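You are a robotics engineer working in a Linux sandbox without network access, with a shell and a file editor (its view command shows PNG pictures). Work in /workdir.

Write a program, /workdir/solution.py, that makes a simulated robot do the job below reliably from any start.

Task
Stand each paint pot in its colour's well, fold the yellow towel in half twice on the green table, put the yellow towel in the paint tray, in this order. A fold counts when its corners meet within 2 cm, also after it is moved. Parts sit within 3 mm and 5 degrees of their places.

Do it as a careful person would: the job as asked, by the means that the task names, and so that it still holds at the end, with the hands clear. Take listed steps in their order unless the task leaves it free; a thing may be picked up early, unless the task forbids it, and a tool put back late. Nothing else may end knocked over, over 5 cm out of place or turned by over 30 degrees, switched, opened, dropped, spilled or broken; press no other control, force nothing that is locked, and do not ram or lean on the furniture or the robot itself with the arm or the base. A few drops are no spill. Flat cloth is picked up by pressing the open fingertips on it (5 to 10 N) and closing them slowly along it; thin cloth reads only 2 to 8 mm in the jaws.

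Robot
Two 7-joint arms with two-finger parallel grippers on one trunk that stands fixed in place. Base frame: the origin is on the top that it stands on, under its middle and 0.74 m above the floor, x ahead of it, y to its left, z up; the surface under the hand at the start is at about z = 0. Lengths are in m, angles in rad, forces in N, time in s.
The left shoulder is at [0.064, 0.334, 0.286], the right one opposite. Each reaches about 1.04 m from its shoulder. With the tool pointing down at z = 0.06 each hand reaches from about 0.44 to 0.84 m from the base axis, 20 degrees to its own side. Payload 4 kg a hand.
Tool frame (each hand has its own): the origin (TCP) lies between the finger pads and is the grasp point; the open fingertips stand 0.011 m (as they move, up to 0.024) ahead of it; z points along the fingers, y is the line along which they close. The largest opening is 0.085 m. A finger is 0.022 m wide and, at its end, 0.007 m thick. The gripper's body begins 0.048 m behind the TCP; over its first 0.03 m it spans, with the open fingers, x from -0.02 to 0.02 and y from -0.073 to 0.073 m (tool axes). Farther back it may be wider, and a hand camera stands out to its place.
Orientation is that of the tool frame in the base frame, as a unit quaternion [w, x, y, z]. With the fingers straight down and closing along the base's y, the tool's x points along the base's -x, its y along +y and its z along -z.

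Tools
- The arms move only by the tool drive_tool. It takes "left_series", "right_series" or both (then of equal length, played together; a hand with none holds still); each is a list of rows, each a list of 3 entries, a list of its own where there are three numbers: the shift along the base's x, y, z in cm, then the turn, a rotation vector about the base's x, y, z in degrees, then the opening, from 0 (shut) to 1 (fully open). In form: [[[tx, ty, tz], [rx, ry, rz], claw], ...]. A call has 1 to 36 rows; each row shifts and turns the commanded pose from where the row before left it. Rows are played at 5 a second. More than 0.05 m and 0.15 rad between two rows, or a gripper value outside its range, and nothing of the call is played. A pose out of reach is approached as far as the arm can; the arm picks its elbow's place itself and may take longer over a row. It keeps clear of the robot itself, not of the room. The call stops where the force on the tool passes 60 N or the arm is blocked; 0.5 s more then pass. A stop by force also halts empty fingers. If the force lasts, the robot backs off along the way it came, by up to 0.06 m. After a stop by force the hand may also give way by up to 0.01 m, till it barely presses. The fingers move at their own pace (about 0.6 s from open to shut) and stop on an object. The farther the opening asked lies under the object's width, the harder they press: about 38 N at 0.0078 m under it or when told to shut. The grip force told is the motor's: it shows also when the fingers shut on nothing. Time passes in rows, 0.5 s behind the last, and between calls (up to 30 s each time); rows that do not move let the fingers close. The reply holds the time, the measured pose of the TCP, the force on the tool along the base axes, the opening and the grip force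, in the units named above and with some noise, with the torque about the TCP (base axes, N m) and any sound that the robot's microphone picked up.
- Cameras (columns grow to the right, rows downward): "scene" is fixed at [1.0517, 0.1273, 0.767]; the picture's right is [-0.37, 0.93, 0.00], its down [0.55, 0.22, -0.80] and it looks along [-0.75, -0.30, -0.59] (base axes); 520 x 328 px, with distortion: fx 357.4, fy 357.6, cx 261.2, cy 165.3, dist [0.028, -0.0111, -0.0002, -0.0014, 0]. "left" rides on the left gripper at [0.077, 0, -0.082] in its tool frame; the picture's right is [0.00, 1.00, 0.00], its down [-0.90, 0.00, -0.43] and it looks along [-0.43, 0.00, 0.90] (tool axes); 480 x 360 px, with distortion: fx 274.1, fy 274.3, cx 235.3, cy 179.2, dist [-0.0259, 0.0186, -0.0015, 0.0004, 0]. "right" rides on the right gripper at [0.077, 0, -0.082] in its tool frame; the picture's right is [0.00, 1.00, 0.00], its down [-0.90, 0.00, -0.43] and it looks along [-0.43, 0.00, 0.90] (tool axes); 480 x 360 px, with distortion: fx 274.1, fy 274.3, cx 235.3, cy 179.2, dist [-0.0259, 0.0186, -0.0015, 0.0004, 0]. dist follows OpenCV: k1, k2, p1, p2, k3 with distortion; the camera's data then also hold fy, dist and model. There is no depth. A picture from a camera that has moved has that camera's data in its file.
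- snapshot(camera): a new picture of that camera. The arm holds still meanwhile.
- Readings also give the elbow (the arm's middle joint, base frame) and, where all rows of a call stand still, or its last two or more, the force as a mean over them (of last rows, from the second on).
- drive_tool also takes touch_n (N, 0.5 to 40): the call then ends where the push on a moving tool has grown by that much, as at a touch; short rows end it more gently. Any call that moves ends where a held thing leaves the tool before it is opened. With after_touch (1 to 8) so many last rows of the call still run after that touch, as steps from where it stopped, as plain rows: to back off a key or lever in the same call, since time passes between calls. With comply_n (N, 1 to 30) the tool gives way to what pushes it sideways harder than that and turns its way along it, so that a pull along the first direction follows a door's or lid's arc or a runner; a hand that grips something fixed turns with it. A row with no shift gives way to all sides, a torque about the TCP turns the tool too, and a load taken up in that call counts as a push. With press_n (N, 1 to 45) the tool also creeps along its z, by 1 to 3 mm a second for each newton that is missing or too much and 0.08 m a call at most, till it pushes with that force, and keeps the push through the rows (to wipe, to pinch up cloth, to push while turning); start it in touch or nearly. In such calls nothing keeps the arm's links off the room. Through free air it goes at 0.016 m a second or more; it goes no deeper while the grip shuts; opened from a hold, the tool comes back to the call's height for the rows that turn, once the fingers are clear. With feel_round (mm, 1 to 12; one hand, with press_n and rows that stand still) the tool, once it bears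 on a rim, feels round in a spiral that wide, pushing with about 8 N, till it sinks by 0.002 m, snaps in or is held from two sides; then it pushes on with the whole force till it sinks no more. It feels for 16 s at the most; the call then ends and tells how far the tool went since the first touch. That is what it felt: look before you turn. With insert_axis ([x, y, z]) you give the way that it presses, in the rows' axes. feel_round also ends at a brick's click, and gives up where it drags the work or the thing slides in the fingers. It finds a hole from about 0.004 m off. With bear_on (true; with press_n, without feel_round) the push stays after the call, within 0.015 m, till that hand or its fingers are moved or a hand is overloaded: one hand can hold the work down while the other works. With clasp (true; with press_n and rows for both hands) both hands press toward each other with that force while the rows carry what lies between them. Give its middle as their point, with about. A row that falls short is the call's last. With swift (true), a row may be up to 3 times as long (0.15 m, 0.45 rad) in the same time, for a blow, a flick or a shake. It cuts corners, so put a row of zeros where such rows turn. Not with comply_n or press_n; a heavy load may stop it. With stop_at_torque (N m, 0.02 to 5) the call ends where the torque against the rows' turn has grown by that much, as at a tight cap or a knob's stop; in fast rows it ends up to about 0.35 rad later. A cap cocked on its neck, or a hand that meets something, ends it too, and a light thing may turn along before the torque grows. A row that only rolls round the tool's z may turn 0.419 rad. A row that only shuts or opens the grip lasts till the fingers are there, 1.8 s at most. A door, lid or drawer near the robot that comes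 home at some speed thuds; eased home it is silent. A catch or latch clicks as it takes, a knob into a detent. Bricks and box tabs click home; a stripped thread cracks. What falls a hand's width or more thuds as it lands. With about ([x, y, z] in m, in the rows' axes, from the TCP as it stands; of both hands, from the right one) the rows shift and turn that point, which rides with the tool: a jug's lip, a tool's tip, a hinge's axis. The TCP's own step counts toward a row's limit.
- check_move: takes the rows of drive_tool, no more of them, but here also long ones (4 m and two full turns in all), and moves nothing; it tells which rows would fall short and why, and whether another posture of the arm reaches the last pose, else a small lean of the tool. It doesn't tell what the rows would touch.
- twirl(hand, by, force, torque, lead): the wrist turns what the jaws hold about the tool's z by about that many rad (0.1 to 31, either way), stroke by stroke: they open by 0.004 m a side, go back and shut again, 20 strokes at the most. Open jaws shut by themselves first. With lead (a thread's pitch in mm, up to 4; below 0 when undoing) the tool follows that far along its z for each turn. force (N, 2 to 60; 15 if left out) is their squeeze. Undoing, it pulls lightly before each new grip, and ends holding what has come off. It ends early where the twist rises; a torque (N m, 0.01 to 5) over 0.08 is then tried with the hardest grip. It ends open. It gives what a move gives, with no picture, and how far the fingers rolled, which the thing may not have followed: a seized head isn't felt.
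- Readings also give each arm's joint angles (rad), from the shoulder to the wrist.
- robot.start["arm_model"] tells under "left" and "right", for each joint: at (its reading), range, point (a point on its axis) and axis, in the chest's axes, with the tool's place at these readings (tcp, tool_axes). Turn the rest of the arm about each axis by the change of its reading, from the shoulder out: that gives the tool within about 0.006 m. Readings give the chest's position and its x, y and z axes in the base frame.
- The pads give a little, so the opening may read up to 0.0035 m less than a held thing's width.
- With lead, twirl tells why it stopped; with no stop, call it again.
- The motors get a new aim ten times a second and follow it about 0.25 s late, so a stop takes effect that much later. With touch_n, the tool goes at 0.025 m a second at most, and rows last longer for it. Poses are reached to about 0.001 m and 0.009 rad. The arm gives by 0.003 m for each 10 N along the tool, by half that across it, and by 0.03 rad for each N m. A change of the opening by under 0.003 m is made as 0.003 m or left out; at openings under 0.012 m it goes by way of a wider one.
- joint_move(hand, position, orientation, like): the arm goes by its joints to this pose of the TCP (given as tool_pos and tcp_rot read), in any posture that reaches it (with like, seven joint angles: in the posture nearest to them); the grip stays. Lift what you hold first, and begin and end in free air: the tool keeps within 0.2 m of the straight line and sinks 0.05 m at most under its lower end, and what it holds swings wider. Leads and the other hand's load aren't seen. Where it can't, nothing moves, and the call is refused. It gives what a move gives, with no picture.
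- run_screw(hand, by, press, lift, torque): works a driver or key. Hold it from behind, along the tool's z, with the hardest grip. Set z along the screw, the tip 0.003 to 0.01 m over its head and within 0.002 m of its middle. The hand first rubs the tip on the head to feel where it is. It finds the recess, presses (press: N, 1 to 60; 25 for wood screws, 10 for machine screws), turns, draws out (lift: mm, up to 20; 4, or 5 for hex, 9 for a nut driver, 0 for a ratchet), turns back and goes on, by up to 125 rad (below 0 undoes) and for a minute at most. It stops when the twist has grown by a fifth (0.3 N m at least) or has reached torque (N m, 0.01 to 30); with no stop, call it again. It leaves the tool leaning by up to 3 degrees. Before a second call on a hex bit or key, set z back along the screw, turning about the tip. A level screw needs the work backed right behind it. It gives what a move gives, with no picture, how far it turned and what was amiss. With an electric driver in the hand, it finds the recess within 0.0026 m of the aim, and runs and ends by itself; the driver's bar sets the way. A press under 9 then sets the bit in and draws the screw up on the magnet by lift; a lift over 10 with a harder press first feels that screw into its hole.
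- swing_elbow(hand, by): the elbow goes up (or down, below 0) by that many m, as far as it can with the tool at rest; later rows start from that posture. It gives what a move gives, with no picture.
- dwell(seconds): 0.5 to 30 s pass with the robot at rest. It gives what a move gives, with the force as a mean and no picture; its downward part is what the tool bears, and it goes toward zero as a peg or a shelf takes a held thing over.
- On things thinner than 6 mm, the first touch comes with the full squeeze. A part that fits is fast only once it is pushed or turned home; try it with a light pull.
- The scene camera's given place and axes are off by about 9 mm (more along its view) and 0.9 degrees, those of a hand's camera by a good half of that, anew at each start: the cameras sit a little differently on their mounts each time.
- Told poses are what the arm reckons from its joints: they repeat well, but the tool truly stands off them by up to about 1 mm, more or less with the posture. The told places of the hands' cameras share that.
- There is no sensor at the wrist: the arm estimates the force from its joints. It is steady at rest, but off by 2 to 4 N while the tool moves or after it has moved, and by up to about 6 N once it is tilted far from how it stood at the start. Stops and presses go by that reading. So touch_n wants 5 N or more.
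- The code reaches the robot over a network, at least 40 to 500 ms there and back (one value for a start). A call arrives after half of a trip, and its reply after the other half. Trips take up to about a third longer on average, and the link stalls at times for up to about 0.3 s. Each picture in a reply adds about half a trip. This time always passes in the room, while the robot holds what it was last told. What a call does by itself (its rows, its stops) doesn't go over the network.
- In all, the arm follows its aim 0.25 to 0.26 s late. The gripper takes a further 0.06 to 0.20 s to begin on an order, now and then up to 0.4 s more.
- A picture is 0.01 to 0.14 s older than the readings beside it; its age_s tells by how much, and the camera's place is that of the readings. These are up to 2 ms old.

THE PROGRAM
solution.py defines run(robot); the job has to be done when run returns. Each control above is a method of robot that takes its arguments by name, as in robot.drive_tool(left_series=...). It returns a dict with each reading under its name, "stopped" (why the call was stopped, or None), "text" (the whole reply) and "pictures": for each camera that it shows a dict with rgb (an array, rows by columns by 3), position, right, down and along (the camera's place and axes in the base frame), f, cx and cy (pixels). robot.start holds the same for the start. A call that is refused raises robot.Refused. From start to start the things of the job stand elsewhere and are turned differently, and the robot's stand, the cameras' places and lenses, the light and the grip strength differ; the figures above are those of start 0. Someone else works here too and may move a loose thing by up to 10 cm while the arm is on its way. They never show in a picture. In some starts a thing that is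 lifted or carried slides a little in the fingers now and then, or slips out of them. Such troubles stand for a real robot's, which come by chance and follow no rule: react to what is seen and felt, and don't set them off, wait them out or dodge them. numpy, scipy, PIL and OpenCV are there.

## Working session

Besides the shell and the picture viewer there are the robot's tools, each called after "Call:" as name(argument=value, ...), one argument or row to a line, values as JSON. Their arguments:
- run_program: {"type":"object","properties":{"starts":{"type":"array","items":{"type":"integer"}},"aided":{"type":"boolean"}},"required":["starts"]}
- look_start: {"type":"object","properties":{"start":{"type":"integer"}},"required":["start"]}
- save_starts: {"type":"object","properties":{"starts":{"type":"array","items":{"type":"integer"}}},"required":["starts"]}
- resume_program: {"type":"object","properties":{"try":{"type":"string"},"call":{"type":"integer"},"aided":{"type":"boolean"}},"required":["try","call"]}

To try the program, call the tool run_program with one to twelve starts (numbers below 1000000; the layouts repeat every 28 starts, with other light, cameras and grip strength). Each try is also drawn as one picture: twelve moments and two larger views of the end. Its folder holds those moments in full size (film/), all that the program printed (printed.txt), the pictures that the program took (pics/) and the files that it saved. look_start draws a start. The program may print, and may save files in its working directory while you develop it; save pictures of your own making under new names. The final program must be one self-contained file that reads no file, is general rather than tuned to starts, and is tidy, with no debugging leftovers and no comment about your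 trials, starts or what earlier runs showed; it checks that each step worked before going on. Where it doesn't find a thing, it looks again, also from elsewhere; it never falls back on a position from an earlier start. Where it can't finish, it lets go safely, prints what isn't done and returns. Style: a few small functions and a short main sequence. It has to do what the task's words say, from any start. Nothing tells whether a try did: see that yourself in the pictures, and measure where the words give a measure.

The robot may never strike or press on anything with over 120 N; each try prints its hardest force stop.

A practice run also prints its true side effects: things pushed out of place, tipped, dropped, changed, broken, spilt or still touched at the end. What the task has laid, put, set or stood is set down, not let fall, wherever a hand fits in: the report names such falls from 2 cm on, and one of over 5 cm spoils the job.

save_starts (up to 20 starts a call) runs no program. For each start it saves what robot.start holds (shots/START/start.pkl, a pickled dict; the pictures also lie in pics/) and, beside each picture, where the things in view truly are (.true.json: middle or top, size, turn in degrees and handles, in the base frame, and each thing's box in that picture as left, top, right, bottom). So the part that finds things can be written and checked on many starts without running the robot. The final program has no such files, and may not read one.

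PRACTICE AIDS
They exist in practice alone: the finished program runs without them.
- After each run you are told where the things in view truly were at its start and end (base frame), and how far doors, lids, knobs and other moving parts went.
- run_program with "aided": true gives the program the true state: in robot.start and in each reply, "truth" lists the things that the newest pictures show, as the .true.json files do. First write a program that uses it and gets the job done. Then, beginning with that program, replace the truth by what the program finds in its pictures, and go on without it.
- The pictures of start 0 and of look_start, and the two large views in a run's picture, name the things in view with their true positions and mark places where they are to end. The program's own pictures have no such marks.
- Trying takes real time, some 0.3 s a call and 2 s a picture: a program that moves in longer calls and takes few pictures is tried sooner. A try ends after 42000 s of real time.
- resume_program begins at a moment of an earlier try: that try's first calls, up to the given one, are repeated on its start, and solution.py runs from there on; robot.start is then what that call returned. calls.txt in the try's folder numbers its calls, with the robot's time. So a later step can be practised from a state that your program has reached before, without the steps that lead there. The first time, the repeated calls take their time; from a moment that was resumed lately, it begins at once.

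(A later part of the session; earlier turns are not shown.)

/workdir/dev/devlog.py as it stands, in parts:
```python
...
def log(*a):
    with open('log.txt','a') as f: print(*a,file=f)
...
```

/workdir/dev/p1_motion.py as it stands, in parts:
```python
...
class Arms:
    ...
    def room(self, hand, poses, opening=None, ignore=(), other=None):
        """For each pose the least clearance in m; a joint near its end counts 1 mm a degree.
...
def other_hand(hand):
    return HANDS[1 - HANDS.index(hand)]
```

```bash
cd /workdir; cat dev/p1_motion.py
```

```text
"""Stand the paint pots in their wells, fold the towel twice and lay it in the tray."""
import cv2
import numpy as np
from scipy import ndimage
from scipy.optimize import least_squares, linear_sum_assignment
from scipy.spatial.transform import Rotation

# A pose is [x, y, z, yaw, tilt, roll] in m and degrees. At yaw 0 the fingers close along the base's y and
# the camera is on the -x side; tilt leans the hand about the closing line (below 0: camera up), roll across it.

HANDS = ("left", "right")
SHOULDER = {"left": np.array([0.06, 0.33, 0.286]), "right": np.array([0.06, -0.33, 0.286])}
UPPER_ARM, FOREARM, HAND_LENGTH = 0.4208, 0.3143, 0.3095
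FULL_GAP, TIP = 0.085, 0.024
TRAVEL_Z = 0.16


class GiveUp(Exception):
    """A step cannot be finished."""


# ---------------------------------------------------------------- small geometry

def wrap(degrees):
    return (degrees + 180.0) % 360.0 - 180.0


def unit(v):
    return v / np.maximum(np.linalg.norm(v, axis=-1, keepdims=True), 1e-9)


def heading(v):
    return np.degrees(np.arctan2(v[..., 1], v[..., 0]))


def direction(degrees):
    return np.stack([np.cos(np.radians(degrees)), np.sin(np.radians(degrees))], -1)


def left_of(v):
    return np.stack([-v[..., 1], v[..., 0]], -1)


def distance(a, b):
    return np.linalg.norm(np.asarray(a) - np.asarray(b), axis=-1)


def pose_at(xy, z, yaw, tilt=0.0, roll=0.0):
    return np.array([xy[0], xy[1], z, yaw, tilt, roll], float)


def at_height(pose, z):
    return pose_at(pose, z, *pose[3:])


def tool_axes(poses):
    """Rotation matrices whose columns are the tool's x, y and z."""
    turns = Rotation.from_euler("ZYX", np.reshape(poses[..., 3:], (-1, 3)), degrees=True)
    return turns.as_matrix().reshape(poses.shape[:-1] + (3, 3)) * [-1, 1, -1]


def tool_angles(axes, near):
    """Yaw, tilt and roll of a tool frame, with the yaw in the same turn as near."""
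    angles = Rotation.from_matrix(axes * [-1, 1, -1]).as_euler("ZYX", degrees=True)
    angles[..., 0] = near + wrap(angles[..., 0] - near)
    return angles


def finger_length(opening):
    """How far the fingertips stand ahead of the TCP; they swing back as they open."""
    return TIP - 0.053 * (1 - np.sqrt(1 - np.clip(0.746 * np.asarray(opening) - 0.088, 0, 1) ** 2))


def with_tips_at(poses, opening=0.0):
    """The poses that bring the fingertips, not the TCP, to the given places."""
    poses = np.array(poses, float)
    poses[..., :3] -= finger_length(opening) * tool_axes(poses)[..., 2]
    return poses


# ---------------------------------------------------------------- the arms' reach and room

def balls_along(a, b, count, radius):
    """Balls [x, y, z, r] on the line from a to b."""
    a, b = np.asarray(a, float)[..., None, :], np.asarray(b, float)[..., None, :]
    centres = a + (b - a) * np.linspace(0, 1, count)[:, None]
    return np.concatenate([centres, np.full(centres.shape[:-1] + (1,), radius)], -1)


TRUNK = np.vstack([balls_along([-0.008, 0, 0.1], [-0.17, 0, 0.9], 22, 0.028),
                   balls_along([-0.09, 0, 0.082], [0.04, 0, 0.082], 6, 0.034), [[0, 0, 0.02, 0.052]]]
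                  + [balls_along(s * [1, 1, 0], s - [0, 0, 0.1], 6, 0.05) for s in SHOULDER.values()]
                  + [balls_along(s - [0, 0, 0.05], s, 2, 0.062) for s in SHOULDER.values()])


def hand_balls(opening):
    """The hand in its tool frame: six balls for the fingers, then body, cameras and wrist."""
    half = opening * FULL_GAP / 2
    sides = [[0, half + 0.003, 0.013, 0.011], [0, half + 0.009, -0.01, 0.013], [0, half + 0.014, -0.036, 0.018],
             [0, 0.045, -0.07, 0.028], [0.06, 0.025, -0.17, 0.03]]
    middle = [[0.085, 0, -0.092, 0.028], [0, 0, -0.09, 0.04], [0, 0, -0.14, 0.047], [0, 0, -0.19, 0.047],
              [0, 0, -0.25, 0.05], [0, 0, -HAND_LENGTH, 0.06]]
    return np.array([[x, s * y, z, r] for x, y, z, r in sides for s in (1, -1)] + middle)


def posture(hand, poses):
    """Elbow, wrist and the least angle (degrees) that a joint has to spare, with the elbow up."""
    axes = tool_axes(poses)
    wrist = poses[..., :3] - HAND_LENGTH * axes[..., 2]
    reach = wrist - SHOULDER[hand]
    span = np.linalg.norm(reach, axis=-1)
    outward = unit(reach * [1, 1, 0])
    lift = np.arcsin(reach[..., 2] / span) + np.arccos(
        np.clip((UPPER_ARM ** 2 + span ** 2 - FOREARM ** 2) / (2 * UPPER_ARM * span), -1, 1))
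    elbow = SHOULDER[hand] + UPPER_ARM * (np.cos(lift)[..., None] * outward + np.sin(lift)[..., None] * [0, 0, 1])
    forearm = unit(wrist - elbow)
    hinge = unit(np.cross(forearm, axes[..., 2]))

    def angle(a, b):
        return np.degrees(np.arccos(np.clip(np.sum(a * b, -1), -1, 1)))

    elbow_bend, wrist_bend = angle(unit(elbow - SHOULDER[hand]), forearm), angle(forearm, axes[..., 2])
    spare = [143 - elbow_bend, elbow_bend - 20, 114 - wrist_bend, wrist_bend - 12,
             166 - angle(hinge, -axes[..., 1]), 120 - angle(hinge, np.cross([0, 0, 1], outward)),
             165 - np.abs(heading(outward))]
    return elbow, wrist, np.min(spare, 0)


def arm_balls(hand, poses, opening, elbow=None):
    """Balls that cover the hand (first 16), the forearm (5) and the upper arm (5)."""
    planned_elbow, wrist, _ = posture(hand, poses)
    elbow = planned_elbow if elbow is None else elbow
    local = hand_balls(opening)
    centres = poses[..., None, :3] + np.einsum("...ij,kj->...ki", tool_axes(poses), local[:, :3])
    radii = np.broadcast_to(local[:, 3:], centres.shape[:-1] + (1,))
    return np.concatenate([np.concatenate([centres, radii], -1),
                           balls_along(wrist + 0.2 * (elbow - wrist), elbow, 5, 0.055),
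                           balls_along(elbow + 0.15 * (SHOULDER[hand] - elbow),
                                       elbow + 0.85 * (SHOULDER[hand] - elbow), 5, 0.055)], -2)


def ball_gap(a, b):
    """The least gap between two sets of balls."""
    gaps = distance(a[..., :, None, :3], b[..., None, :, :3]) - a[..., :, None, 3] - b[..., None, :, 3]
    return gaps.min((-1, -2), initial=1.0)


class Rectangle:
    """A level rectangle: its middle, the heading of its own x and its half sizes."""

    def __init__(self, middle, yaw, half):
        self.middle, self.yaw, self.half = np.array(middle, float), float(yaw), np.array(half, float)
        self.axes = np.array([direction(self.yaw), direction(self.yaw + 90.0)])

    def local(self, xy):
        return (np.asarray(xy)[..., :2] - self.middle) @ self.axes.T

    def world(self, local):
        return self.middle + np.asarray(local) @ self.axes

    def corners(self):
        return self.world(self.half * [[-1, -1], [1, -1], [1, 1], [-1, 1]])

    def depth(self, xy):
        """How far inside the points lie; below 0 outside."""
        return (self.half - np.abs(self.local(xy))).min(-1)


class Arms:
    """Moves the hands, and keeps them off the trunk, each other, the wall and the things on the table."""

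    def __init__(self, robot):
        self.robot = robot
        self.reading = dict(robot.start)
        self.opening = {hand: min(1.0, self.gap(hand) / FULL_GAP) for hand in HANDS}
        self.table = None
        self.things = {}
        self.random = np.random.default_rng(0)

    def gap(self, hand):
        return self.reading[hand + "_finger_gap"]

    def pose(self, hand):
        """Where the hand is; its yaw is counted so that it follows the last joint without a jump."""
        w, x, y, z = self.reading[hand + "_tcp_rot"]
        axes, position = Rotation.from_quat([x, y, z, w]).as_matrix(), np.array(self.reading[hand + "_tool_pos"])
        last_joint = np.degrees(self.reading[hand + "_joint angles"][6]) * (1 if hand == "right" else -1)
        bearing = heading(position - HAND_LENGTH * axes[:, 2] - SHOULDER[hand])
        return np.r_[position, tool_angles(axes, bearing + 180 + last_joint)]

    def tips(self, hand):
        pose = self.pose(hand)
        return pose[:3] + finger_length(self.opening[hand]) * tool_axes(pose)[:, 2]

    @staticmethod
    def bearing(hand, poses):
        return heading(poses[..., :3] - HAND_LENGTH * tool_axes(poses)[..., 2] - SHOULDER[hand])

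    def unwound(self, hand, pose):
        """The same pose with the yaw that the last joint can take."""
        middle = self.bearing(hand, pose) + 180
        return pose_at(pose, pose[2], middle + wrap(pose[3] - middle), *pose[4:])

    def room(self, hand, poses, opening=None, ignore=(), other=None):
        """For each pose the least clearance in m; a joint near its end counts 1 mm a degree.

        other gives the other hand's poses; by default it stays where it is, with False it is left out."""
        poses = np.atleast_2d(poses)
        balls = arm_balls(hand, poses, self.opening[hand] if opening is None else opening)
        gaps = [posture(hand, poses)[2] / 1000, ball_gap(balls[:, :21], TRUNK) - 0.005,
                ball_gap(balls[:, :14], balls[:, 21:]), (balls[:, 6:, 2] - balls[:, 6:, 3]).min(1) - 0.012]
        partner = other_hand(hand)
        if other is None:
            elbow = np.array(self.reading[partner + "_elbow"])
            gaps.append(ball_gap(balls, arm_balls(partner, self.pose(partner), self.opening[partner], elbow)) - 0.02)
        elif other is not False:
            gaps.append(ball_gap(balls, arm_balls(partner, np.atleast_2d(other), self.opening[partner])) - 0.01)
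        things = [b for name, b in self.things.items() if name not in ignore]
        if things:
            gaps.append(ball_gap(balls[:, :16], np.vstack(things)))
        if self.table is not None:
            sill = np.where(balls[..., 2] - balls[..., 3] < 0.14, 0.045, 0.005)
            local = self.table.local(balls)
            gaps.append((local[..., 0] + self.table.half[0] - balls[..., 3] - sill).min(1))
            gaps.append((self.table.half[1] + 0.25 - np.abs(local[..., 1])).min(1))
        return np.min(gaps, 0)

    def line(self, start, goal, count):
        return start + (goal - start) * np.linspace(0, 1, count + 1)[1:, None]

    def arc(self, hand, start, goal):
        """Poses from start to goal that swing about the arm's own foot."""
        ends = np.array([start, goal])
        offset = ends[:, :2] - SHOULDER[hand][:2]
        ends[:, 0], ends[:, 1] = np.linalg.norm(offset, axis=1), heading(offset)
        change = np.abs(ends[1] - ends[0])
        length = np.linalg.norm([change[0], change[2], np.radians(change[1]) * ends[:, 0].max()])
        poses = self.line(ends[0], ends[1], int(max(length / 0.048, np.linalg.norm(change[3:]) / 7.5)) + 1)
        poses[:, :2] = SHOULDER[hand][:2] + poses[:, :1] * direction(poses[:, 1])
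        return poses

    def route(self, hand, goal, lowest=TRAVEL_Z):
        """A clear way to goal: up, round about at a safe height, and down."""
        start, goal = self.pose(hand), self.unwound(hand, goal)
        first, last = at_height(start, max(start[2], lowest)), at_height(goal, max(goal[2], lowest))
        rise = self.line(start, first, int(np.ceil((first[2] - start[2]) / 0.048)))
        fall = self.line(last, goal, int(np.ceil((last[2] - goal[2]) / 0.048)))
        allowed = min(0.0, self.room(hand, np.array([start, first, last])).min() - 0.003)
        found = []
        for attempt in range(400):
            vias = [self.via(hand, first, last, lowest) for _ in range((attempt > 0) + (attempt > 60))]
            stops = [first] + vias + [last]
            path = np.vstack([self.arc(hand, a, b) for a, b in zip(stops, stops[1:])])
            if self.room(hand, path).min() >= allowed:
                found.append(path)
                if attempt == 0 or len(found) == 6:
                    break
        return np.vstack([rise, min(found, key=len), fall]) if found else None

    def via(self, hand, start, goal, lowest):
        pose = start + (goal - start) * self.random.uniform(0.05, 0.95)
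        swing = heading(pose[:2] - SHOULDER[hand][:2]) + self.random.normal(0, 20)
        xy = SHOULDER[hand][:2] + self.random.uniform(0.15, 0.55) * direction(swing)
        return self.unwound(hand, pose_at(xy, self.random.uniform(lowest, 0.4), pose[3] + self.random.normal(0, 30),
                                          *pose[4:] * self.random.uniform()))

    def play(self, paths, openings=None, **options):
        """Drives the hands through lists of poses, a row for each; returns why it stopped, if it did."""
        count = max(len(path) for path in paths.values())
        series, stopped = {}, None
        for hand, path in paths.items():
            path = np.vstack([self.pose(hand), path] + [path[-1:]] * (count - len(path)))
            grips = np.broadcast_to((openings or {}).get(hand, self.opening[hand]), count)
            turns = Rotation.from_matrix(tool_axes(path))
            shifts, turns = 100 * np.diff(path[:, :3], axis=0), (turns[1:] * turns[:-1].inv()).as_rotvec(degrees=True)
            series[hand] = [[shift.round(3).tolist(), turn.round(3).tolist(), float(grip)]
                            for shift, turn, grip in zip(shifts, turns, grips)]
        for row in range(0, count, 36):
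            reply = self.robot.drive_tool(**{h + "_series": s[row:row + 36] for h, s in series.items()}, **options)
            self.reading.update(reply)
            self.opening.update({hand: rows[row:row + 36][-1][2] for hand, rows in series.items()})
            stopped = reply["stopped"] or next((key for key in reply if "out of reach" in key), None)
            if stopped:
                break
        return stopped

    def straight(self, stops, step=0.045):
        """Rows along straight lines through each hand's stops, the hands keeping time with each other."""
        chains = {h: np.array([self.pose(h)] + [self.unwound(h, p) for p in poses]) for h, poses in stops.items()}
        changes = np.abs([np.diff(chain, axis=0) for chain in chains.values()])
        counts = np.maximum(np.linalg.norm(changes[..., :3], axis=-1) / step,
                            changes[..., 3:].sum(-1) / 8.4).max(0).astype(int) + 1
        return {hand: np.vstack([self.line(a, b, n) for a, b, n in zip(chain, chain[1:], counts)])
                for hand, chain in chains.items()}

    def leaning(self, hand, tips, yaw):
        """The fingertips at a place, the hand leaning along its arm no more than the joints need."""
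        leans = np.array(sorted(range(-48, 61, 3), key=abs))
        hinge = np.r_[-left_of(unit(tips[:2] - SHOULDER[hand][:2])), 0]
        axes = Rotation.from_rotvec(leans[:, None] * hinge, degrees=True).as_matrix() @ tool_axes(pose_at(tips, 0, yaw))
        poses = with_tips_at(np.c_[np.tile(tips, (len(leans), 1)), tool_angles(axes, yaw)])
        return poses[np.argmax(np.minimum(posture(hand, poses)[2], 8))]

    def pair_room(self, paths):
        return min(self.room(h, path, other=paths.get(other_hand(h))).min() for h, path in paths.items())

    def pair_route(self, goals):
        """A clear way for both hands, which hold the same cloth and so must not part much."""
        starts = {hand: self.pose(hand) for hand in HANDS}
        leash = max(distance(*[ends[hand][:3] for hand in HANDS]) for ends in (starts, goals)) + 0.01
        allowed = min(0.0, self.pair_room({hand: pose[None] for hand, pose in starts.items()}) - 0.002)
        for attempt in range(300):
            stops, spread = {}, min(attempt / 40, 1.0)
            for hand, start in starts.items():
                goal = self.unwound(hand, goals[hand])
                via = start + (goal - start) * (0.5 + spread * self.random.uniform(-0.5, 0.5, 6))
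                via += spread * self.random.normal(0, [0.03, 0.03, 0, 15, 10, 10])
                stops[hand] = [at_height(start, start[2] + 0.04), at_height(via, max(via[2], 0.12)), goal]
            paths = self.straight(stops)
            if distance(*[paths[hand][:, :3] for hand in HANDS]).max() <= leash and self.pair_room(paths) >= allowed:
                return paths
        return None

    def move(self, hand, *stops, step=0.045, opening=None, **options):
        return self.play(self.straight({hand: stops}, step), None if opening is None else {hand: opening}, **options)

    def grip(self, openings):
        return self.play(self.straight({hand: [self.pose(hand)] for hand in openings}), openings)

    def travel(self, hand, goal, opening=None, lowest=TRAVEL_Z):
        path = self.route(hand, goal, lowest)
        if path is None:
            return "no clear way"
        return self.play({hand: path}, None if opening is None else {hand: opening})

    def rest_pose(self, hand):
        """Out of the other arm's way, to its own side."""
        side = 1 if hand == "left" else -1
        poses = np.array([pose_at(SHOULDER[hand][:2] + reach * direction(side * swing), 0.28, side * swing + 180)
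                          for swing in (65, 50, 35, 20, 5) for reach in (0.33, 0.27)])
        return poses[np.argmax(self.room(hand, poses, other=False) > 0.004)]

    def rest(self, hand):
        if distance(self.pose(hand)[:3], self.rest_pose(hand)[:3]) > 0.05:
            self.travel(hand, self.rest_pose(hand))


def other_hand(hand):
    return HANDS[1 - HANDS.index(hand)]
```

```bash
cd /workdir; cat dev/devlog.py dev/common.py dev/common3.py
```

```text
# ---------------------------------------------------------------- DEV ONLY
import os, time, pickle, re, traceback
np.set_printoptions(precision=4,suppress=True,linewidth=200)
_T0=time.time()
try: START=int(re.search(r'start(\d+)',os.getcwd()).group(1))
except Exception: START=-1
def log(*a):
    with open('log.txt','a') as f: print(*a,file=f)
class Spy:
    """logs every call and keeps pictures with the truth"""
    def __init__(s,robot):
        s._r=robot; s.start=robot.start; s.Refused=robot.Refused; s.truth=robot.start.get('truth'); s.n=0; s.last=dict(robot.start); s.tag=''
    def __getattr__(s,name):
        def call(**kw):
            rep=getattr(s._r,name)(**kw); s.n+=1
            if rep.get('truth'): s.truth=rep['truth']
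            s.last.update({k:v for k,v in rep.items() if k not in('pictures','truth')})
            if name=='snapshot':
                p=rep['pictures'][kw['camera']]
                pickle.dump(dict(pic={k:v for k,v in p.items() if k!='rgb'},png=cv2.imencode('.png',p['rgb'][:,:,::-1])[1],truth=rep.get('truth'),reading={k:v for k,v in s.last.items() if k not in ('pictures','truth','arm_model')},camera=kw['camera'],tag=s.tag),open('s%03d_%s.pkl'%(s.n,kw['camera']),'wb'))
                log('[%d] snap'%s.n,kw['camera'],s.tag)
            elif name=='drive_tool':
                for h in HANDS:
                    if h+'_series' in kw:
                        log('[%d] t=%.1f r=%.0f'%(s.n,rep['clock'],time.time()-_T0),h[0].upper(),len(kw[h+'_series']),{k:v for k,v in kw.items() if 'series' not in k} or '',rep[h+'_tool_pos'],'F',rep[h+'_force'],'gap',rep[h+'_finger_gap'],'q',np.round(rep[h+'_joint angles'],1).tolist(),(rep['stopped'] or '')[:110],[str(v)[:120] for k,v in rep.items() if 'reach' in k or 'sound' in k or 'micro' in k] or '')
            return rep
        return call
    def thing(s,name):
        t=[t for t in s.truth if t['name']==name and 'centre' in t]
        return t[0] if t else None
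    def show(s,label=''):
        t=s.thing('yellow towel')
        if t is None: log('TOWEL not in view'); return None
        c=np.array(t['own_corners'])
        log('TOWEL',label,c.tolist(),'open',t['lies_open'],'top',t['top_z'],'sides',np.round([np.linalg.norm(c[i]-c[(i+1)%4]) for i in range(4)],3),'diag',np.round([np.linalg.norm(c[0]-c[2]),np.linalg.norm(c[1]-c[3])],3),{k:v for k,v in t.items() if k not in('name','own_corners','lies_open','top_z','box','corners')})
        return c
def true_world(arms,truth):
    tr=[t for t in truth if t['name']=='paint tray' and 'centre' in t][0]
    tray=Rectangle(tr['centre'][:2],tr['yaw']-90,[0.175,0.136])
    arms.table=Rectangle(tray.world([-0.135,-0.31]),tray.yaw,[0.34,0.59])
    for t in truth:
        if 'pot' in t['name']: arms.things[t['name']]=balls_along(t['centre'][:2]+[0.012],t['centre'][:2]+[0.033],2,0.02)
    return tray

SIDE={'left':1,'right':-1}
class Slip(Exception): pass
def snap(robot,c,tag=''):
    robot.tag=tag
    return robot.snapshot(camera=c)['pictures'][c]
def project(p,X):
    c=(X-p['position'])@np.array([p['right'],p['down'],p['along']]).T; n=c[...,:2]/np.maximum(c[...,2:],1e-3); r=(n**2).sum(-1,keepdims=True)
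    return n*(1+p['dist'][0]*r+p['dist'][1]*r*r)*[p['f'],p['fy']]+[p['cx'],p['cy']]
def outline(pic,arms,tray):
    g=np.mgrid[-0.34:0.34:0.002,-0.59:0.59:0.002].transpose(1,2,0); xy=arms.table.world(g)
    uv=project(pic,np.concatenate([xy,np.full(xy.shape[:2]+(1,),0.004)],-1)).astype(np.float32)
    im=np.log(cv2.remap(pic['rgb'],uv[...,0],uv[...,1],cv2.INTER_LINEAR).astype(float)+8); seen=(uv[...,0]>0)&(uv[...,0]<479)&(uv[...,1]>0)&(uv[...,1]<300)
    rg=im[...,0]-im[...,1]; gb=im[...,1]-im[...,2]; green=seen&(rg<-0.12); r0,b0=np.median(rg[green]),np.median(gb[green])
    ok=seen&(tray.depth(xy)<-0.012)&(rg-r0>0.2); yellow=ndimage.binary_opening(ok&(gb-b0>0.3),iterations=1)
    m=ok&ndimage.binary_dilation(yellow,iterations=8)&(yellow|(im[...,0]>np.median(im[...,0][green])))
    lab,n=ndimage.label(m)
    if n==0: raise GiveUp('no towel')
    m=ndimage.binary_fill_holes(lab==1+np.argmax(np.bincount(lab.ravel())[1:]))
    return xy[m]
def settle(robot,arms,hands=HANDS):
    for h in hands:
        plan=posture(h,arms.pose(h))[0]; el=np.array(arms.reading[h+'_elbow'])
        if distance(plan,el)>0.07:
            try: arms.reading.update(robot.swing_elbow(hand=h,by=float(max(plan[2]-el[2],0.01)))); log('swing',h,el,plan,arms.reading[h+'_elbow'],arms.reading['clock'],robot.last['text'][:150])
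            except robot.Refused as e: log('swing refused',h,el,plan,str(e)[:200])
def view_pose(arms,hand,xy,height,yaws=range(0,360,15)):
    best=None
    for tilt in (12,0,-10):
      for yaw in yaws:
        R=tool_axes(pose_at([0,0],0,yaw,tilt)); cam=R@[0.077,0,-0.082]; look=R@np.array([-np.sin(np.radians(16)),0,np.cos(np.radians(16))])
        c=np.r_[xy,0]-look*height/-look[2]
        pose=np.r_[c-cam,yaw,tilt,0]
        r=arms.room(hand,pose)[0]
        cost=abs(arms.unwound(hand,pose)[3]-arms.pose(hand)[3])/90+(12-tilt)/6
        if r>0.004 and (best is None or cost<best[0]): best=(cost,pose)
    return None if best is None else best[1]
def look(robot,arms,hand,xy,height,tag,yaws=(0,180,15,-15,165,195)):
    p=view_pose(arms,hand,xy,height,np.array(yaws)+arms.table.yaw)
    if p is None: p=view_pose(arms,hand,xy,height)
    if p is not None: log('look',arms.travel(hand,p,opening=1.0))
    pic=snap(robot,hand,tag); c=robot.show(tag)
    if c is None or c[:,2].min()<-0.5: raise GiveUp('lost')
    return c,pic
def tip_pose(xy,z,y,t,opening=0):
    return with_tips_at(pose_at(xy,z+0.011*abs(np.sin(np.radians(t))),y,t),opening)
def grasp_poses(arms,hand,xy,yaw,opening,free=0,other=False,tilts=(0,-10,10,-17,17,-24,24,-31,-38),camera=None):
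    out=[]
    for dy in np.arange(-free,free+1,10):
        for y in (yaw+dy,yaw+dy+180):
            for t in tilts:
                pose=tip_pose(xy,0.001,y,t,opening)
                ps=[at_height(pose,z) for z in (pose[2],0.07,0.125)]
                r=arms.room(hand,np.array(ps),opening,other=other).min()
                cost=abs(t)+abs(dy)*0.4+abs(wrap(y-arms.bearing(hand,pose)-180))*0.08
                if camera is not None and direction(y)@camera>0.1: cost+=30
                if r>0.004: out.append((cost,pose))
    return sorted(out,key=lambda a:a[0])
def pinch(robot,arms,hand,pose,opening,press=7,above=0.012):
    for attempt in range(3):
        stop=arms.travel(hand,at_height(pose,pose[2]+above),opening=opening,lowest=0.11); log('pinch',hand,pose,'op',opening,stop)
        if stop: raise Slip('no way')
        arms.move(hand,at_height(pose,pose[2]-0.016),step=0.01,touch_n=6)
        n=int(round(opening/0.11)); ops=np.r_[[opening]*4,np.linspace(opening,0,n+1)[1:],0]
        p=arms.pose(hand); path=np.array([p]*len(ops)); path[:,:3]-=(finger_length(ops)-finger_length(opening))[:,None]*tool_axes(p)[:,2]
        arms.play({hand:path},{hand:ops},press_n=press); g=arms.gap(hand); log('GAP',hand,round(opening,2),g); snap(robot,hand,'pinched')
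        if g>0.0013: return g
        opening=min(opening+0.12,1); arms.grip({hand:opening}); arms.move(hand,at_height(arms.pose(hand),0.05))
    raise Slip('empty')
def release(arms,hands,mode,opening=0.45,sweep=(0,0)):
    if mode=='press':
        for h in hands:
            p=arms.pose(h); arms.move(h,at_height(p,0.012),step=0.008,touch_n=6)
            ops=np.r_[0,0,0,np.linspace(0,opening,6)[1:]]; p=arms.pose(h); path=np.array([p]*len(ops)); path[:,:3]-=(finger_length(ops)-TIP)[:,None]*tool_axes(p)[:,2]
            arms.play({h:path},{h:ops},press_n=5)
    else: arms.grip({h:opening for h in hands})
    d=np.r_[sweep,0,0,0,0]
    arms.play(arms.straight({h:[arms.pose(h)+d+[0,0,0.002,0,0,0],at_height(arms.pose(h)+d,0.13)] for h in hands},0.03))
def both(arms,stops,step=0.04,**kw):
    paths=arms.straight(stops,step); r=arms.pair_room(paths)
    if r<0: log('TIGHT',r)
    if r<-0.02: raise Slip('tight')
    stop=arms.play(paths,**kw)
    if stop and ('touch_n' not in kw or 'held' in stop): raise Slip(stop)
    return stop
def clear_pots(robot,arms,tray,edge):
    h='right'; P={n:b[0,:2] for n,b in arms.things.items()}
    for name in [n for n,p in P.items() if edge.local(p)[0]>-0.345 and abs(edge.local(p)[1])<0.29]:
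        xy=P[name]; spots=[edge.world([u,v]) for v in(-0.36,-0.41) for u in(-0.05,-0.11,-0.17,-0.23,-0.29)]
        spot=max(spots,key=lambda s:min(0.075,min(distance(s,p) for p in P.values()))+min(0,arms.room(h,pose_at(s,0.05,180),ignore=list(P))[0]))
        for k in range(2):
            G=[pose_at(xy,0.05,y,t) for t in(0,-10,-20,-30) for y in range(0,360,15)]; r=arms.room(h,np.array(G),0.62,ignore=[name])
            g=G[np.argmax(np.minimum(r,0.006)-[abs(g[4])*1e-5+abs(g[3]-180)*1e-6 for g in G])]
            arms.travel(h,at_height(g,0.085),opening=0.62,lowest=0.1); snap(robot,'scene'); t=robot.thing(name)
            if t is None or distance(t['centre'][:2],xy)<0.005: break
            xy=np.array(t['centre'][:2])
        arms.move(h,g,step=0.02); arms.grip({h:0.3}); del arms.things[name]; P[name]=spot
        arms.travel(h,pose_at(spot,0.0505,180,g[4]),lowest=0.12); arms.grip({h:0.6}); arms.move(h,at_height(arms.pose(h),0.11))
    arms.things={}
def run(robot):
    try: run1(Spy(robot))
    except GiveUp as e: log('GIVEUP',e); print(e)
    except Slip as e: log('SLIP',e); print(e)

def planar(hand,pose):
    elbow,wrist,_=posture(hand,pose); s=SIDE[hand]; z=tool_axes(pose)[:,2]; b=Arms.bearing(hand,pose)
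    up,fore=unit(elbow-SHOULDER[hand]),unit(wrist-elbow)
    return [float(v) for v in (-s*np.radians(b),np.arcsin(up[:2]@direction(b)),0,np.arccos(up@fore),0,np.arccos(fore@z),-s*np.radians(wrap(pose[3]-b-180)))]
def untwist(robot,arms,hands=HANDS):
    for h in hands:
        q=arms.reading[h+'_joint angles']
        if abs(q[2])>0.45:
            try:
                arms.reading.update(robot.joint_move(hand=h,position=arms.reading[h+'_tool_pos'],orientation=arms.reading[h+'_tcp_rot'],like=planar(h,arms.pose(h))))
                log('UNTWIST',h,np.round(q,2),np.round(arms.reading[h+'_joint angles'],2),arms.reading['clock'])
            except robot.Refused as e: log('UNTWIST refused',str(e)[:200])
def edge_pose(edge,hand,u,v,z,lean,tilt,opening=0.0,turn=0):
    """fingertips' middle at (u,v,z), closing across the table's edge, wrist leaning outward"""
    yaw=edge.yaw+(270 if hand=='left' else 90)+turn
    axes=Rotation.from_rotvec(np.r_[edge.axes[1],0]*lean,degrees=True).as_matrix()@tool_axes(pose_at([0,0],0,yaw,tilt))
    return with_tips_at(np.r_[edge.world([u,v]),z,tool_angles(axes,yaw)],opening)
def best_lean(arms,edge,hand,u,v,z,lean,tilt=0,free=True):
    opts=sorted([(l,t) for l in (range(-42,43,6) if free else [0]) for t in range(-40,41,4)],key=lambda a:np.hypot(*a))
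    P=np.array([edge_pose(edge,hand,u,v,z,lean+l,tilt+t) for l,t in opts])
    k=int(np.argmax(np.minimum(arms.room(hand,P,other=False),0.006))); return lean+opts[k][0],tilt+opts[k][1]
def spot(arms,edge,hand,u,v,z,lean=0,tilt=0):
    return edge_pose(edge,hand,u,v,z,*best_lean(arms,edge,hand,u,v,z,lean,tilt))
def go_both(arms,goals,opening=None,lowest=0.12):
    paths={h:arms.route(h,g,lowest) for h,g in goals.items()}
    if all(p is not None for p in paths.values()):
        n=max(len(p) for p in paths.values()); paths={h:np.vstack([p]+[p[-1:]]*(n-len(p))) for h,p in paths.items()}
        if arms.pair_room(paths)>0 and not arms.play(paths,None if opening is None else {h:opening for h in goals}): return
    for k in range(2):
        left=[h for h in goals if arms.travel(h,goals[h],opening,lowest)]
        if not left: return
    raise Slip('no way')
def mask_of(pic,xy,edge,tray):
    uv=project(pic,np.concatenate([xy,np.full(xy.shape[:2]+(1,),0.003)],-1)).astype(np.float32)
    im=np.log(cv2.remap(pic['rgb'],uv[...,0],uv[...,1],cv2.INTER_LINEAR).astype(float)+8); seen=(uv[...,0]>0)&(uv[...,0]<479)&(uv[...,1]>0)&(uv[...,1]<300)
    rg=im[...,0]-im[...,1]; gb=im[...,1]-im[...,2]; green=seen&(rg<-0.12); r0,b0=np.median(rg[green]),np.median(gb[green])
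    ok=seen&(tray.depth(xy)<-0.012)&(rg-r0>0.2); yellow=ndimage.binary_opening(ok&(gb-b0>0.3),iterations=1)
    return ok&ndimage.binary_dilation(yellow,iterations=8)&(yellow|(im[...,0]>np.median(im[...,0][green])))
def survey(robot,arms,edge,tray,tag):
    go_both(arms,{h:spot(arms,edge,h,-0.11,SIDE[h]*0.185,0.27,10) for h in HANDS},1.0); untwist(robot,arms)
    g=np.mgrid[-0.45:0.07:0.002,-0.35:0.35:0.002].transpose(1,2,0); xy=edge.world(g); m=np.zeros(g.shape[:2],bool); c=None
    for h in HANDS:
        m|=mask_of(snap(robot,h,tag),xy,edge,tray)&(SIDE[h]*g[...,1]>-0.02)
        if robot.thing('yellow towel'): c=robot.show(tag)
    lab,n=ndimage.label(m)
    if n==0 or c is None or c[:,2].min()<-0.5: raise GiveUp('lost')
    return np.c_[edge.local(c),c[:,2]],g[ndimage.binary_fill_holes(lab==1+np.argmax(np.bincount(lab.ravel())[1:]))]
def press_poses(arms,edge,strokes,z):
    """strokes: hand -> rows of (u,v,turn)"""
    options={}
    for h,S in strokes.items():
        options[h]=[]; S=np.array(S,float); S=np.vstack([S[:1]]+[arms.line(a,b,int(distance(a[:2],b[:2])/0.09)+1) for a,b in zip(S,S[1:])]) if len(strokes)==1 else np.vstack([S[:1]]+[arms.line(a,b,3 if len(S)<5 else 1) for a,b in zip(S,S[1:])])
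        for yaw in range(0,360,30):
            P=np.array([arms.unwound(h,arms.leaning(h,np.r_[edge.world(s[:2]),z],yaw+s[2])) for s in S])
            if np.abs(np.diff(P[:,3])).max()>90: continue
            if arms.room(h,P,other=False).min()>0: options[h].append((abs(P[0,3]-arms.pose(h)[3])/90+np.abs(P[:,4:]).mean()/5,P))
    if len(strokes)==1:
        if not options[h]: return None
        return {h:min(options[h],key=lambda a:a[0])[1]}
    best=None
    for ca,A in options['left']:
        for cb,B in options['right']:
            r=min(arms.room('left',A,other=B).min(),0.02)
            if r>0 and (best is None or ca+cb-r*50<best[0]): best=(ca+cb-r*50,A,B)
    return None if best is None else dict(left=best[1],right=best[2])
def slide(robot,arms,edge,strokes,opening=0.15,press=7,step=0.025):
    z=0.005+finger_length(opening)-TIP; P=press_poses(arms,edge,strokes,z)
    if P is None: raise Slip('no stroke')
    go_both(arms,{h:at_height(p[0],0.11) for h,p in P.items()},opening)
    both(arms,{h:[p[0]] for h,p in P.items()},0.025)
    arms.play({h:np.array([arms.pose(h)]*3) for h in P},press_n=press)
    paths=arms.straight({h:[p+[0,0,arms.pose(h)[2]-P[h][0,2],0,0,0] for p in P[h][1:]] for h in P},step)
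    log('DRAG',{h:np.round(s,3).tolist() for h,s in strokes.items()},arms.play(paths,press_n=press))
    for k in range(2):
        if not arms.play(arms.straight({h:[at_height(arms.pose(h),0.09)] for h in P})): break
def scoop(robot,arms,edge,at,lean,thick=0.001,wide=0.8,splay=0):
    """at: hand -> (v, overhang)"""
    s,c=np.sin(np.radians(lean)),np.cos(np.radians(lean)); rows={}; ops=np.r_[np.linspace(wide,0,9),0,0]; above={}; down={}; off=0.006+thick
    for h,(v,over) in at.items():
        tilt=best_lean(arms,edge,h,0.02,v,0.06,lean,-splay,free=False)[1]; z=thick+0.004+0.011*abs(np.sin(np.radians(tilt)))*c
        pose=lambda outer,o,lift=0:edge_pose(edge,h,outer-o*FULL_GAP/2*c,v,z+lift-o*FULL_GAP/2*s,lean,tilt,o)
        rows[h]=np.array([pose(off+0.005*o/wide,o) for o in ops]); above[h]=pose(over+0.008,wide,0.06); down[h]=pose(over+0.008,wide)
        log('SCOOP',h,'lean',lean,'tilt',tilt,'over',round(over,4))
    go_both(arms,above,wide,0.1); both(arms,{h:[p] for h,p in down.items()},0.025)
    for h in at: snap(robot,h,'before scoop')
    arms.play(arms.straight({h:[r[0]] for h,r in rows.items()},0.012))
    arms.play({h:np.array([arms.unwound(h,p) for p in r]) for h,r in rows.items()},{h:ops for h in rows})
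    for h in at: log('GAP',h,arms.gap(h),arms.reading[h+'_force']); snap(robot,h,'scooped')
    return {h:over-off for h,(v,over) in at.items()}
```

```bash
cd /workdir; cat dev/exp10.py; cat dev/fake10.py; cat dev/fake.py
```

```text
ORDER=[1,9,15,27,24,3,5,10,14,22,25,8]
V=ORDER.index(START%28) if START%28 in ORDER else 0
def run1(robot):
    arms=Arms(robot); tray=true_world(arms,robot.truth)
    B=tray.middle[1]>0.45; edge=Rectangle(tray.world([0.205,-0.47 if B else -0.39]),tray.yaw,[0,0]); one='left' if tray.middle[1]>0.25 else 'right'
    clear_pots(robot,arms,tray,edge)
    see=lambda tag:survey(robot,arms,edge,tray,tag)
    def far_pair(c): return dict(zip(HANDS,sorted(np.argsort(c[:,0]-c[:,2])[2:],key=lambda k:-c[k,1])))
    def inset(pts,d,by=0.027):
        p=pts[np.argmax(pts@d)]; return np.r_[p+by*unit(pts[distance(pts,p)<0.05].mean(0)-p),0]
    def flat(q): return np.r_[np.hypot(q[0],q[2]) if q[0]>0 else q[0],q[1]]
    def diagonal(pts,s):
        strokes={}
        for h in HANDS:
            corner=np.array([-SIDE[h]*s*0.125,SIDE[h]*0.178]); strokes[h]=[inset(pts,unit(corner)),np.r_[corner+[-0.165,0],0]]
        slide(robot,arms,edge,strokes)
    def hang(pts):
        P={h:inset(pts,[-0.7,SIDE[h]*0.7]) for h in HANDS}; half=min(distance(*P.values())/2+0.008,0.182)
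        slide(robot,arms,edge,{h:[P[h],[-0.024,SIDE[h]*half,0],[-0.29,SIDE[h]*half,0]] for h in HANDS})
    def clean(c,pts):
        f=far_pair(c); d=distance(*[flat(c[k]) for k in f.values()]); e=[distance(c[k,:2],pts[np.argmax(pts@[0.7,SIDE[h]*0.7])]) for h,k in f.items()]
        log('CLEAN',d,e); return sum(f.values())%4==1 and max(e)<0.035,d
    def to_edge(c,over):
        f=far_pair(c); strokes={}
        for h,k in f.items():
            along=unit((c[f[other_hand(h)]]-c[k])[:2]); inward=left_of(along)*-SIDE[h]; p=flat(c[k])+0.025*along+0.075*inward
            strokes[h]=[np.r_[p,0],[over-0.05,SIDE[h]*0.176,0],[over-0.075,SIDE[h]*0.176,0]]
        slide(robot,arms,edge,strokes)
    over,lean=[0.024,0.032][V%2],[25,36][V//2%2]
    c,pts=see('heap'); diagonal(pts,1); c,pts=see('diagonal')
    for k in range(2):
        hang(pts); c,pts=see('hung')
        if clean(c,pts)[0]:
            to_edge(c,over); c,pts=see('placed'); ok,d=clean(c,pts)
            if ok and d>0.385: break
        if k==0: diagonal(pts,-1); c,pts=see('diagonal')
    else: raise GiveUp('not flat')
    def errors(c): return [(c[3-k]-c[k]).round(3).tolist() for k in (0,1)]
    def fold(length,depth,targets,splay=0):
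        vs={h:edge.local(arms.tips(h))[1] for h in depth}; span=length-np.mean(list(depth.values()))
        def go(*way,step=0.04): return both(arms,{h:[spot(arms,edge,h,u,vs[h],z,l,-splay) for u,z,l in way] for h in depth},step)
        go((0.0,0.05,lean/2),(-0.03,span*0.7,0),(0.0,span+0.01,0),(0.035,span,0)); snap(robot,'scene','hang'); robot.show('hang')
        if length<0.35: go((0.035,span-0.06,0),(-0.12,0.1,0),(-0.28,0.03,0),(-0.15,0.125,0),(-0.1,0.08,0))
        else: go((0.035,span-0.06,0),(-0.12,0.26,0),(-0.245,0.19,0),(-0.19,0.165,0),(-0.11,0.09,0))
        for h in depth: snap(robot,h,'folding')
        c=robot.show('folding'); c=np.c_[edge.local(c),c[:,2]]; T=targets(c); log('TARGETS',T,depth)
        both(arms,{h:[spot(arms,edge,h,T[h][0]-depth[h]-0.003,T[h][1],0.008+0.011*np.sin(np.radians(splay)),0,-splay)] for h in depth},0.02)
        for h in depth: snap(robot,h,'fold held')
        robot.show('fold held'); arms.grip({h:0.8 for h in depth}); both(arms,{h:[at_height(arms.pose(h),0.12)] for h in depth})
    f=far_pair(c); depth=scoop(robot,arms,edge,{h:(c[k,1]-SIDE[h]*0.015,flat(c[k])[0]) for h,k in f.items()},lean)
    fold(0.3,depth,lambda c:{h:flat(c[3-k])-[0,SIDE[h]*0.015] for h,k in f.items()})
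    c,pts=see('fold1'); log('FOLD1',over,lean,errors(c))
    ends={h:(flat(c[k])+flat(c[3-k]))/2 for h,k in f.items()}; along=unit(ends['left']-ends['right']); mid=(ends['left']+ends['right'])/2+0.075*left_of(along)
    v0=0.0 if B else 0.105; done=False
    for hands in ([HANDS,[one]] if V%3 else [[one]]):
        for s in (1,-1):
            turn=wrap(90+s*90-heading(along)); T=np.linspace(0,1,7); goal=np.array([over-0.2,v0])
            strokes={h:[np.r_[mid+(goal-mid)*t**2+SIDE[h]*0.11*(len(hands)-1)*direction(heading(along)+turn*t),turn*t] for t in T] for h in hands}
            if not done and press_poses(arms,edge,strokes,0.003) is not None:
                slide(robot,arms,edge,strokes,0.5 if len(hands)==2 else 1.0); done=True; log('TURN',hands,s); front=f['right' if s==1 else 'left']; side=-s*-1
    if not done: raise GiveUp('no turn')
    c,pts=see('turned'); log('TURNED',errors(c)); S=(flat(c[front])+flat(c[3-front]))/2; side=np.sign(S[1]-pts[:,1].mean()); two=V//4==1
    at={h:(S[1]-side*0.075+SIDE[h]*0.058,S[0]) for h in HANDS} if two else {one:(S[1]-side*0.075,S[0])}
    depth=scoop(robot,arms,edge,at,lean,0.002,splay=12*two); rear=f['left']+f['right']-front
    fold(0.4,depth,lambda c:{h:(flat(c[rear])+flat(c[3-rear]))/2+[0,at[h][0]-S[1]] for h in at},12*two)
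    def spread(c): return round(max(distance(a,b) for a in c for b in c),4)
    c,pts=see('fold2'); log('FOLD2',two,spread(c),(c-c.mean(0)).round(3).tolist()); S=np.mean([flat(q) for q in c],0); mid=S+[-0.09,-side*0.075]
    slide(robot,arms,edge,{one:[np.r_[mid,0],np.r_[over+0.002-0.09,mid[1],0]]},0.8); c,pts=see('slid'); log('SLID',spread(c)); S=np.mean([flat(q) for q in c],0)
    arms.rest(other_hand(one)); v=S[1]-side*[0.075,0.045][V%2]; scoop(robot,arms,edge,{one:(v,S[0])},lean,0.004)
    both(arms,{one:[spot(arms,edge,one,u,v,z,l) for u,z,l in((0,0.05,lean/2),(-0.04,0.17,0),(-0.08,0.27,0))]}); snap(robot,'scene','carry'); robot.show('carry')
    vt=edge.local(tray.world([0,0.025]))[1]+(v-S[1]+side*0.075)
    both(arms,{one:[spot(arms,edge,one,u,vv,z) for u,vv,z in((-0.08,vt,0.27),(-0.07,vt,0.2),(-0.12,vt,0.165),(-0.25,vt,0.05),(-0.285,vt,0.016))]},0.035)
    snap(robot,one,'tray held'); arms.grip({one:0.8}); both(arms,{one:[at_height(arms.pose(one),0.2)]}); snap(robot,one,'tray'); snap(robot,'scene','tray'); c=robot.show('tray'); log('TRAY',spread(c),(c-c.mean(0)).round(3).tolist())
import sys; sys.path.insert(0,'/workdir/dev')
from fake import *
import cv2
class F(Fake):
    k=0
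    def swing_elbow(s,**k): return dict(s.r,text='')
    def joint_move(s,**k): return dict(s.r,text='')
    def drive_tool(s,**kw): return dict(Fake.drive_tool(s,**kw),stopped=None)
    def snapshot(s,camera):
        t=[t for t in s.truth if t['name']=='yellow towel'][0]; tag=s.m._tag(); E=s.edge; v=s.v0
        W=lambda L:[list(E.world(p[:2]))+[p[2] if len(p)>2 else 0] for p in L]
        if tag=='heap': s.poly=t['corners']
        if tag=='diagonal': s.poly=t['own_corners']=W([[-0.02,-0.2],[-0.12,0.05],[-0.31,0.2],[-0.28,-0.17]])
        if tag=='hung': s.poly=t['own_corners']=W([[-0.02,-0.2],[-0.02,0.2],[-0.32,0.2],[-0.32,-0.2]])
        if tag=='placed': s.poly=t['own_corners']=W([[0.02,-0.2],[0.02,0.2],[-0.28,0.2],[-0.28,-0.2]])
        if tag=='fold1': t['own_corners']=W([[-0.01,-0.2],[-0.01,0.2],[-0.01,0.2],[-0.01,-0.2]]); s.poly=W([[-0.01,-0.2],[-0.01,0.2],[-0.16,0.2],[-0.16,-0.2]]); s.k=1
        if tag=='folding': t['own_corners']=W([[-0.01,v+0.075]]*4 if s.k else [[-0.07,-0.2,0.095],[-0.07,0.2,0.095],[-0.01,0.2],[-0.01,-0.2]])
        if tag=='turned': t['own_corners']=W([[0.025,v+0.075]]*4); s.poly=W([[0.025,v+0.075],[0.025,v-0.075],[-0.375,v-0.075],[-0.375,v+0.075]])
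        if tag=='slid': t['own_corners']=W([[0.025,v+0.075]]*4)
        return dict(stopped=None,pictures=s.start['pictures'],truth=s.truth)
for n in sys.argv[1:]:
    d=f'/tmp/fake_start{n}'; os.system(f'rm -rf {d}; mkdir -p {d}'); os.chdir(d)
    spec=importlib.util.spec_from_file_location('sol','/workdir/solution.py');mod=importlib.util.module_from_spec(spec);spec.loader.exec_module(mod)
    f=F(int(n)%28,mod); spy=mod.Spy(f); mod._tag=lambda:spy.tag
    tray=mod.true_world(mod.Arms(f),f.truth); B=tray.middle[1]>0.45; f.edge=mod.Rectangle(tray.world([0.205,-0.47 if B else -0.39]),tray.yaw,[0,0]); f.v0=0 if B else 0.105
    def mask_of(pic,xy,edge,tray):
        g=xy.reshape(-1,2); P=cv2.convexHull(np.float32(f.poly)[:,:2].copy())[:,0]
        cr=np.array([(b-a)[0]*(g-a)[:,1]-(b-a)[1]*(g-a)[:,0] for a,b in zip(P,np.roll(P,1,0))]); return ((cr>=0).all(0)|(cr<=0).all(0)).reshape(xy.shape[:2])
    mod.mask_of=mask_of
    try: mod.run1(spy)
    except (mod.GiveUp,mod.Slip) as e: print('giveup',e)
    print(n,'clock',f.r['clock'],flush=True); os.system('grep -E "TIGHT|SLIP|no clear|SCOOP|TURN |TRAY" log.txt | cut -c1-60 | tr "\\n" ";"; echo')
"""kinematic stand-in for the robot: catches crashes and illegal rows before a real run"""
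import sys,pickle,json,numpy as np,os,importlib.util
from scipy.spatial.transform import Rotation as Rot
class Fake:
    class Refused(Exception): pass
    def __init__(s,n,mod):
        s.m=mod; s.start=pickle.load(open(f'/workdir/shots/{n}/start.pkl','rb')); s.truth=json.load(open(f'/workdir/shots/{n}/pics/000_scene.true.json'))['things']
        s.start['truth']=s.truth; s.r={k:v for k,v in s.start.items() if k not in('pictures','arm_model')}; s.rows=0
    def drive_tool(s,**kw):
        for h in ('left','right'):
            if h+'_series' not in kw: continue
            rows=kw[h+'_series']; assert 1<=len(rows)<=36; s.r['clock']+=len(rows)*0.2/len([k for k in kw if 'series' in k])
            p=np.array(s.r[h+'_tool_pos']);w,x,y,z=s.r[h+'_tcp_rot'];R=Rot.from_quat([x,y,z,w])
            for t,r,g in rows:
                assert np.linalg.norm(t)<=5 and np.linalg.norm(np.radians(r))<=0.15 and 0<=g<=1,(t,r,g)
                p=p+np.array(t)/100;R=Rot.from_rotvec(r,degrees=True)*R
            p[2]=max(p[2],0.024)
            x,y,z,w=R.as_quat();s.r[h+'_tool_pos']=p.round(4).tolist();s.r[h+'_tcp_rot']=[w,x,y,z];s.r[h+'_finger_gap']=max(g*0.085,0.0024)
            yaw,tilt,roll=Rot.from_matrix(R.as_matrix()*[-1,1,-1]).as_euler('ZYX',degrees=True);pose=np.r_[p,yaw,tilt,roll]
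            q=list(s.r[h+'_joint angles']);q[6]=np.radians(s.m.wrap(yaw-s.m.Arms.bearing(h,pose)-180))*(1 if h=='right' else -1);s.r[h+'_joint angles']=q
            s.r[h+'_elbow']=s.m.posture(h,pose)[0].tolist()
        s.r['clock']+=0.7
        return dict(s.r,pictures={})
    def snapshot(s,camera): return dict(stopped=None,pictures=s.start['pictures'],truth=s.truth)
    def dwell(s,seconds): return dict(s.r,pictures={})
if __name__=='__main__':
    for n in sys.argv[1:]:
        d=f'/tmp/fake_start{n}'; os.system(f'rm -rf {d}; mkdir -p {d}'); os.chdir(d)
        spec=importlib.util.spec_from_file_location('sol','/workdir/solution.py');mod=importlib.util.module_from_spec(spec);spec.loader.exec_module(mod)
        f=Fake(int(n)%28,mod); mod.run(f); print(n,'clock',f.r['clock'])
```

```bash
cd /workdir; cat > /tmp/patch.py <<'EOF'
import re
s=open('dev/p1_motion.py').read()
s=s.replace("        return np.min(gaps, 0)\n\n    def line","        self.gaps = gaps\n        return np.min(gaps, 0)\n\n    def line")
open('dev/p1_motion.py','w').write(s)
s=open('dev/common.py').read()
s=s.replace("    if r<0: log('TIGHT',r)\n","""    if r<0:
        for h,p in paths.items(): k=int(np.argmin(arms.room(h,p,other=paths.get(other_hand(h))))); log('TIGHT',h,k,len(p),p[k].round(2),np.round([np.broadcast_to(g,len(p))[k] for g in arms.gaps],3))
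""")
open('dev/common.py','w').write(s)
EOF
python3 /tmp/patch.py; cat dev/p1_motion.py dev/devlog.py dev/common.py dev/common3.py dev/exp10.py > solution.py; python3 dev/fake10.py 1 5 >/dev/null; grep -E "TIGHT|SCOOP|TURN " /tmp/fake_start1/log.txt /tmp/fake_start5/log.txt
```

```text
/tmp/fake_start1/log.txt:SCOOP left lean 25 tilt -8 over 0.02
/tmp/fake_start1/log.txt:SCOOP right lean 25 tilt 0 over 0.02
/tmp/fake_start1/log.txt:TURN ['right'] 1
/tmp/fake_start1/log.txt:SCOOP right lean 25 tilt 0 over 0.025
/tmp/fake_start1/log.txt:TIGHT right 7 13 [ 0.46 -0.17  0.29 90.    0.    0.  ] [ 0.04   0.299  0.232  0.279 -0.057  0.207  0.717]
/tmp/fake_start5/log.txt:SCOOP left lean 36 tilt -20 over 0.02
/tmp/fake_start5/log.txt:SCOOP right lean 36 tilt 0 over 0.02
/tmp/fake_start5/log.txt:TIGHT left 2 3 [  0.5   -0.09   0.   282.08 -16.06 -37.71] [ 0.021  0.299  0.256 -0.013  0.313  0.244  0.338]
/tmp/fake_start5/log.txt:TIGHT right 2 3 [ 0.5  -0.46 -0.   90.    0.   36.  ] [ 0.027  0.299  0.256 -0.011  0.313  0.246  0.49 ]
/tmp/fake_start5/log.txt:TURN ['right'] 1
/tmp/fake_start5/log.txt:SCOOP left lean 36 tilt -24 over 0.025
/tmp/fake_start5/log.txt:SCOOP right lean 36 tilt -12 over 0.025
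/tmp/fake_start5/log.txt:TIGHT left 2 3 [  0.51  -0.11   0.   284.67 -19.21 -38.5 ] [ 0.021  0.299  0.262 -0.013  0.086  0.244  0.338]
/tmp/fake_start5/log.txt:TIGHT right 2 3 [ 0.51 -0.24  0.   82.88 -9.68 36.6 ] [ 0.029  0.299  0.257 -0.01   0.086  0.247  0.701]
/tmp/fake_start5/log.txt:TIGHT right 1 4 [ 0.39 -0.18  0.07 90.   -0.    0.  ] [ 0.017  0.223  0.218  0.096 -0.039  0.218  0.723]
```

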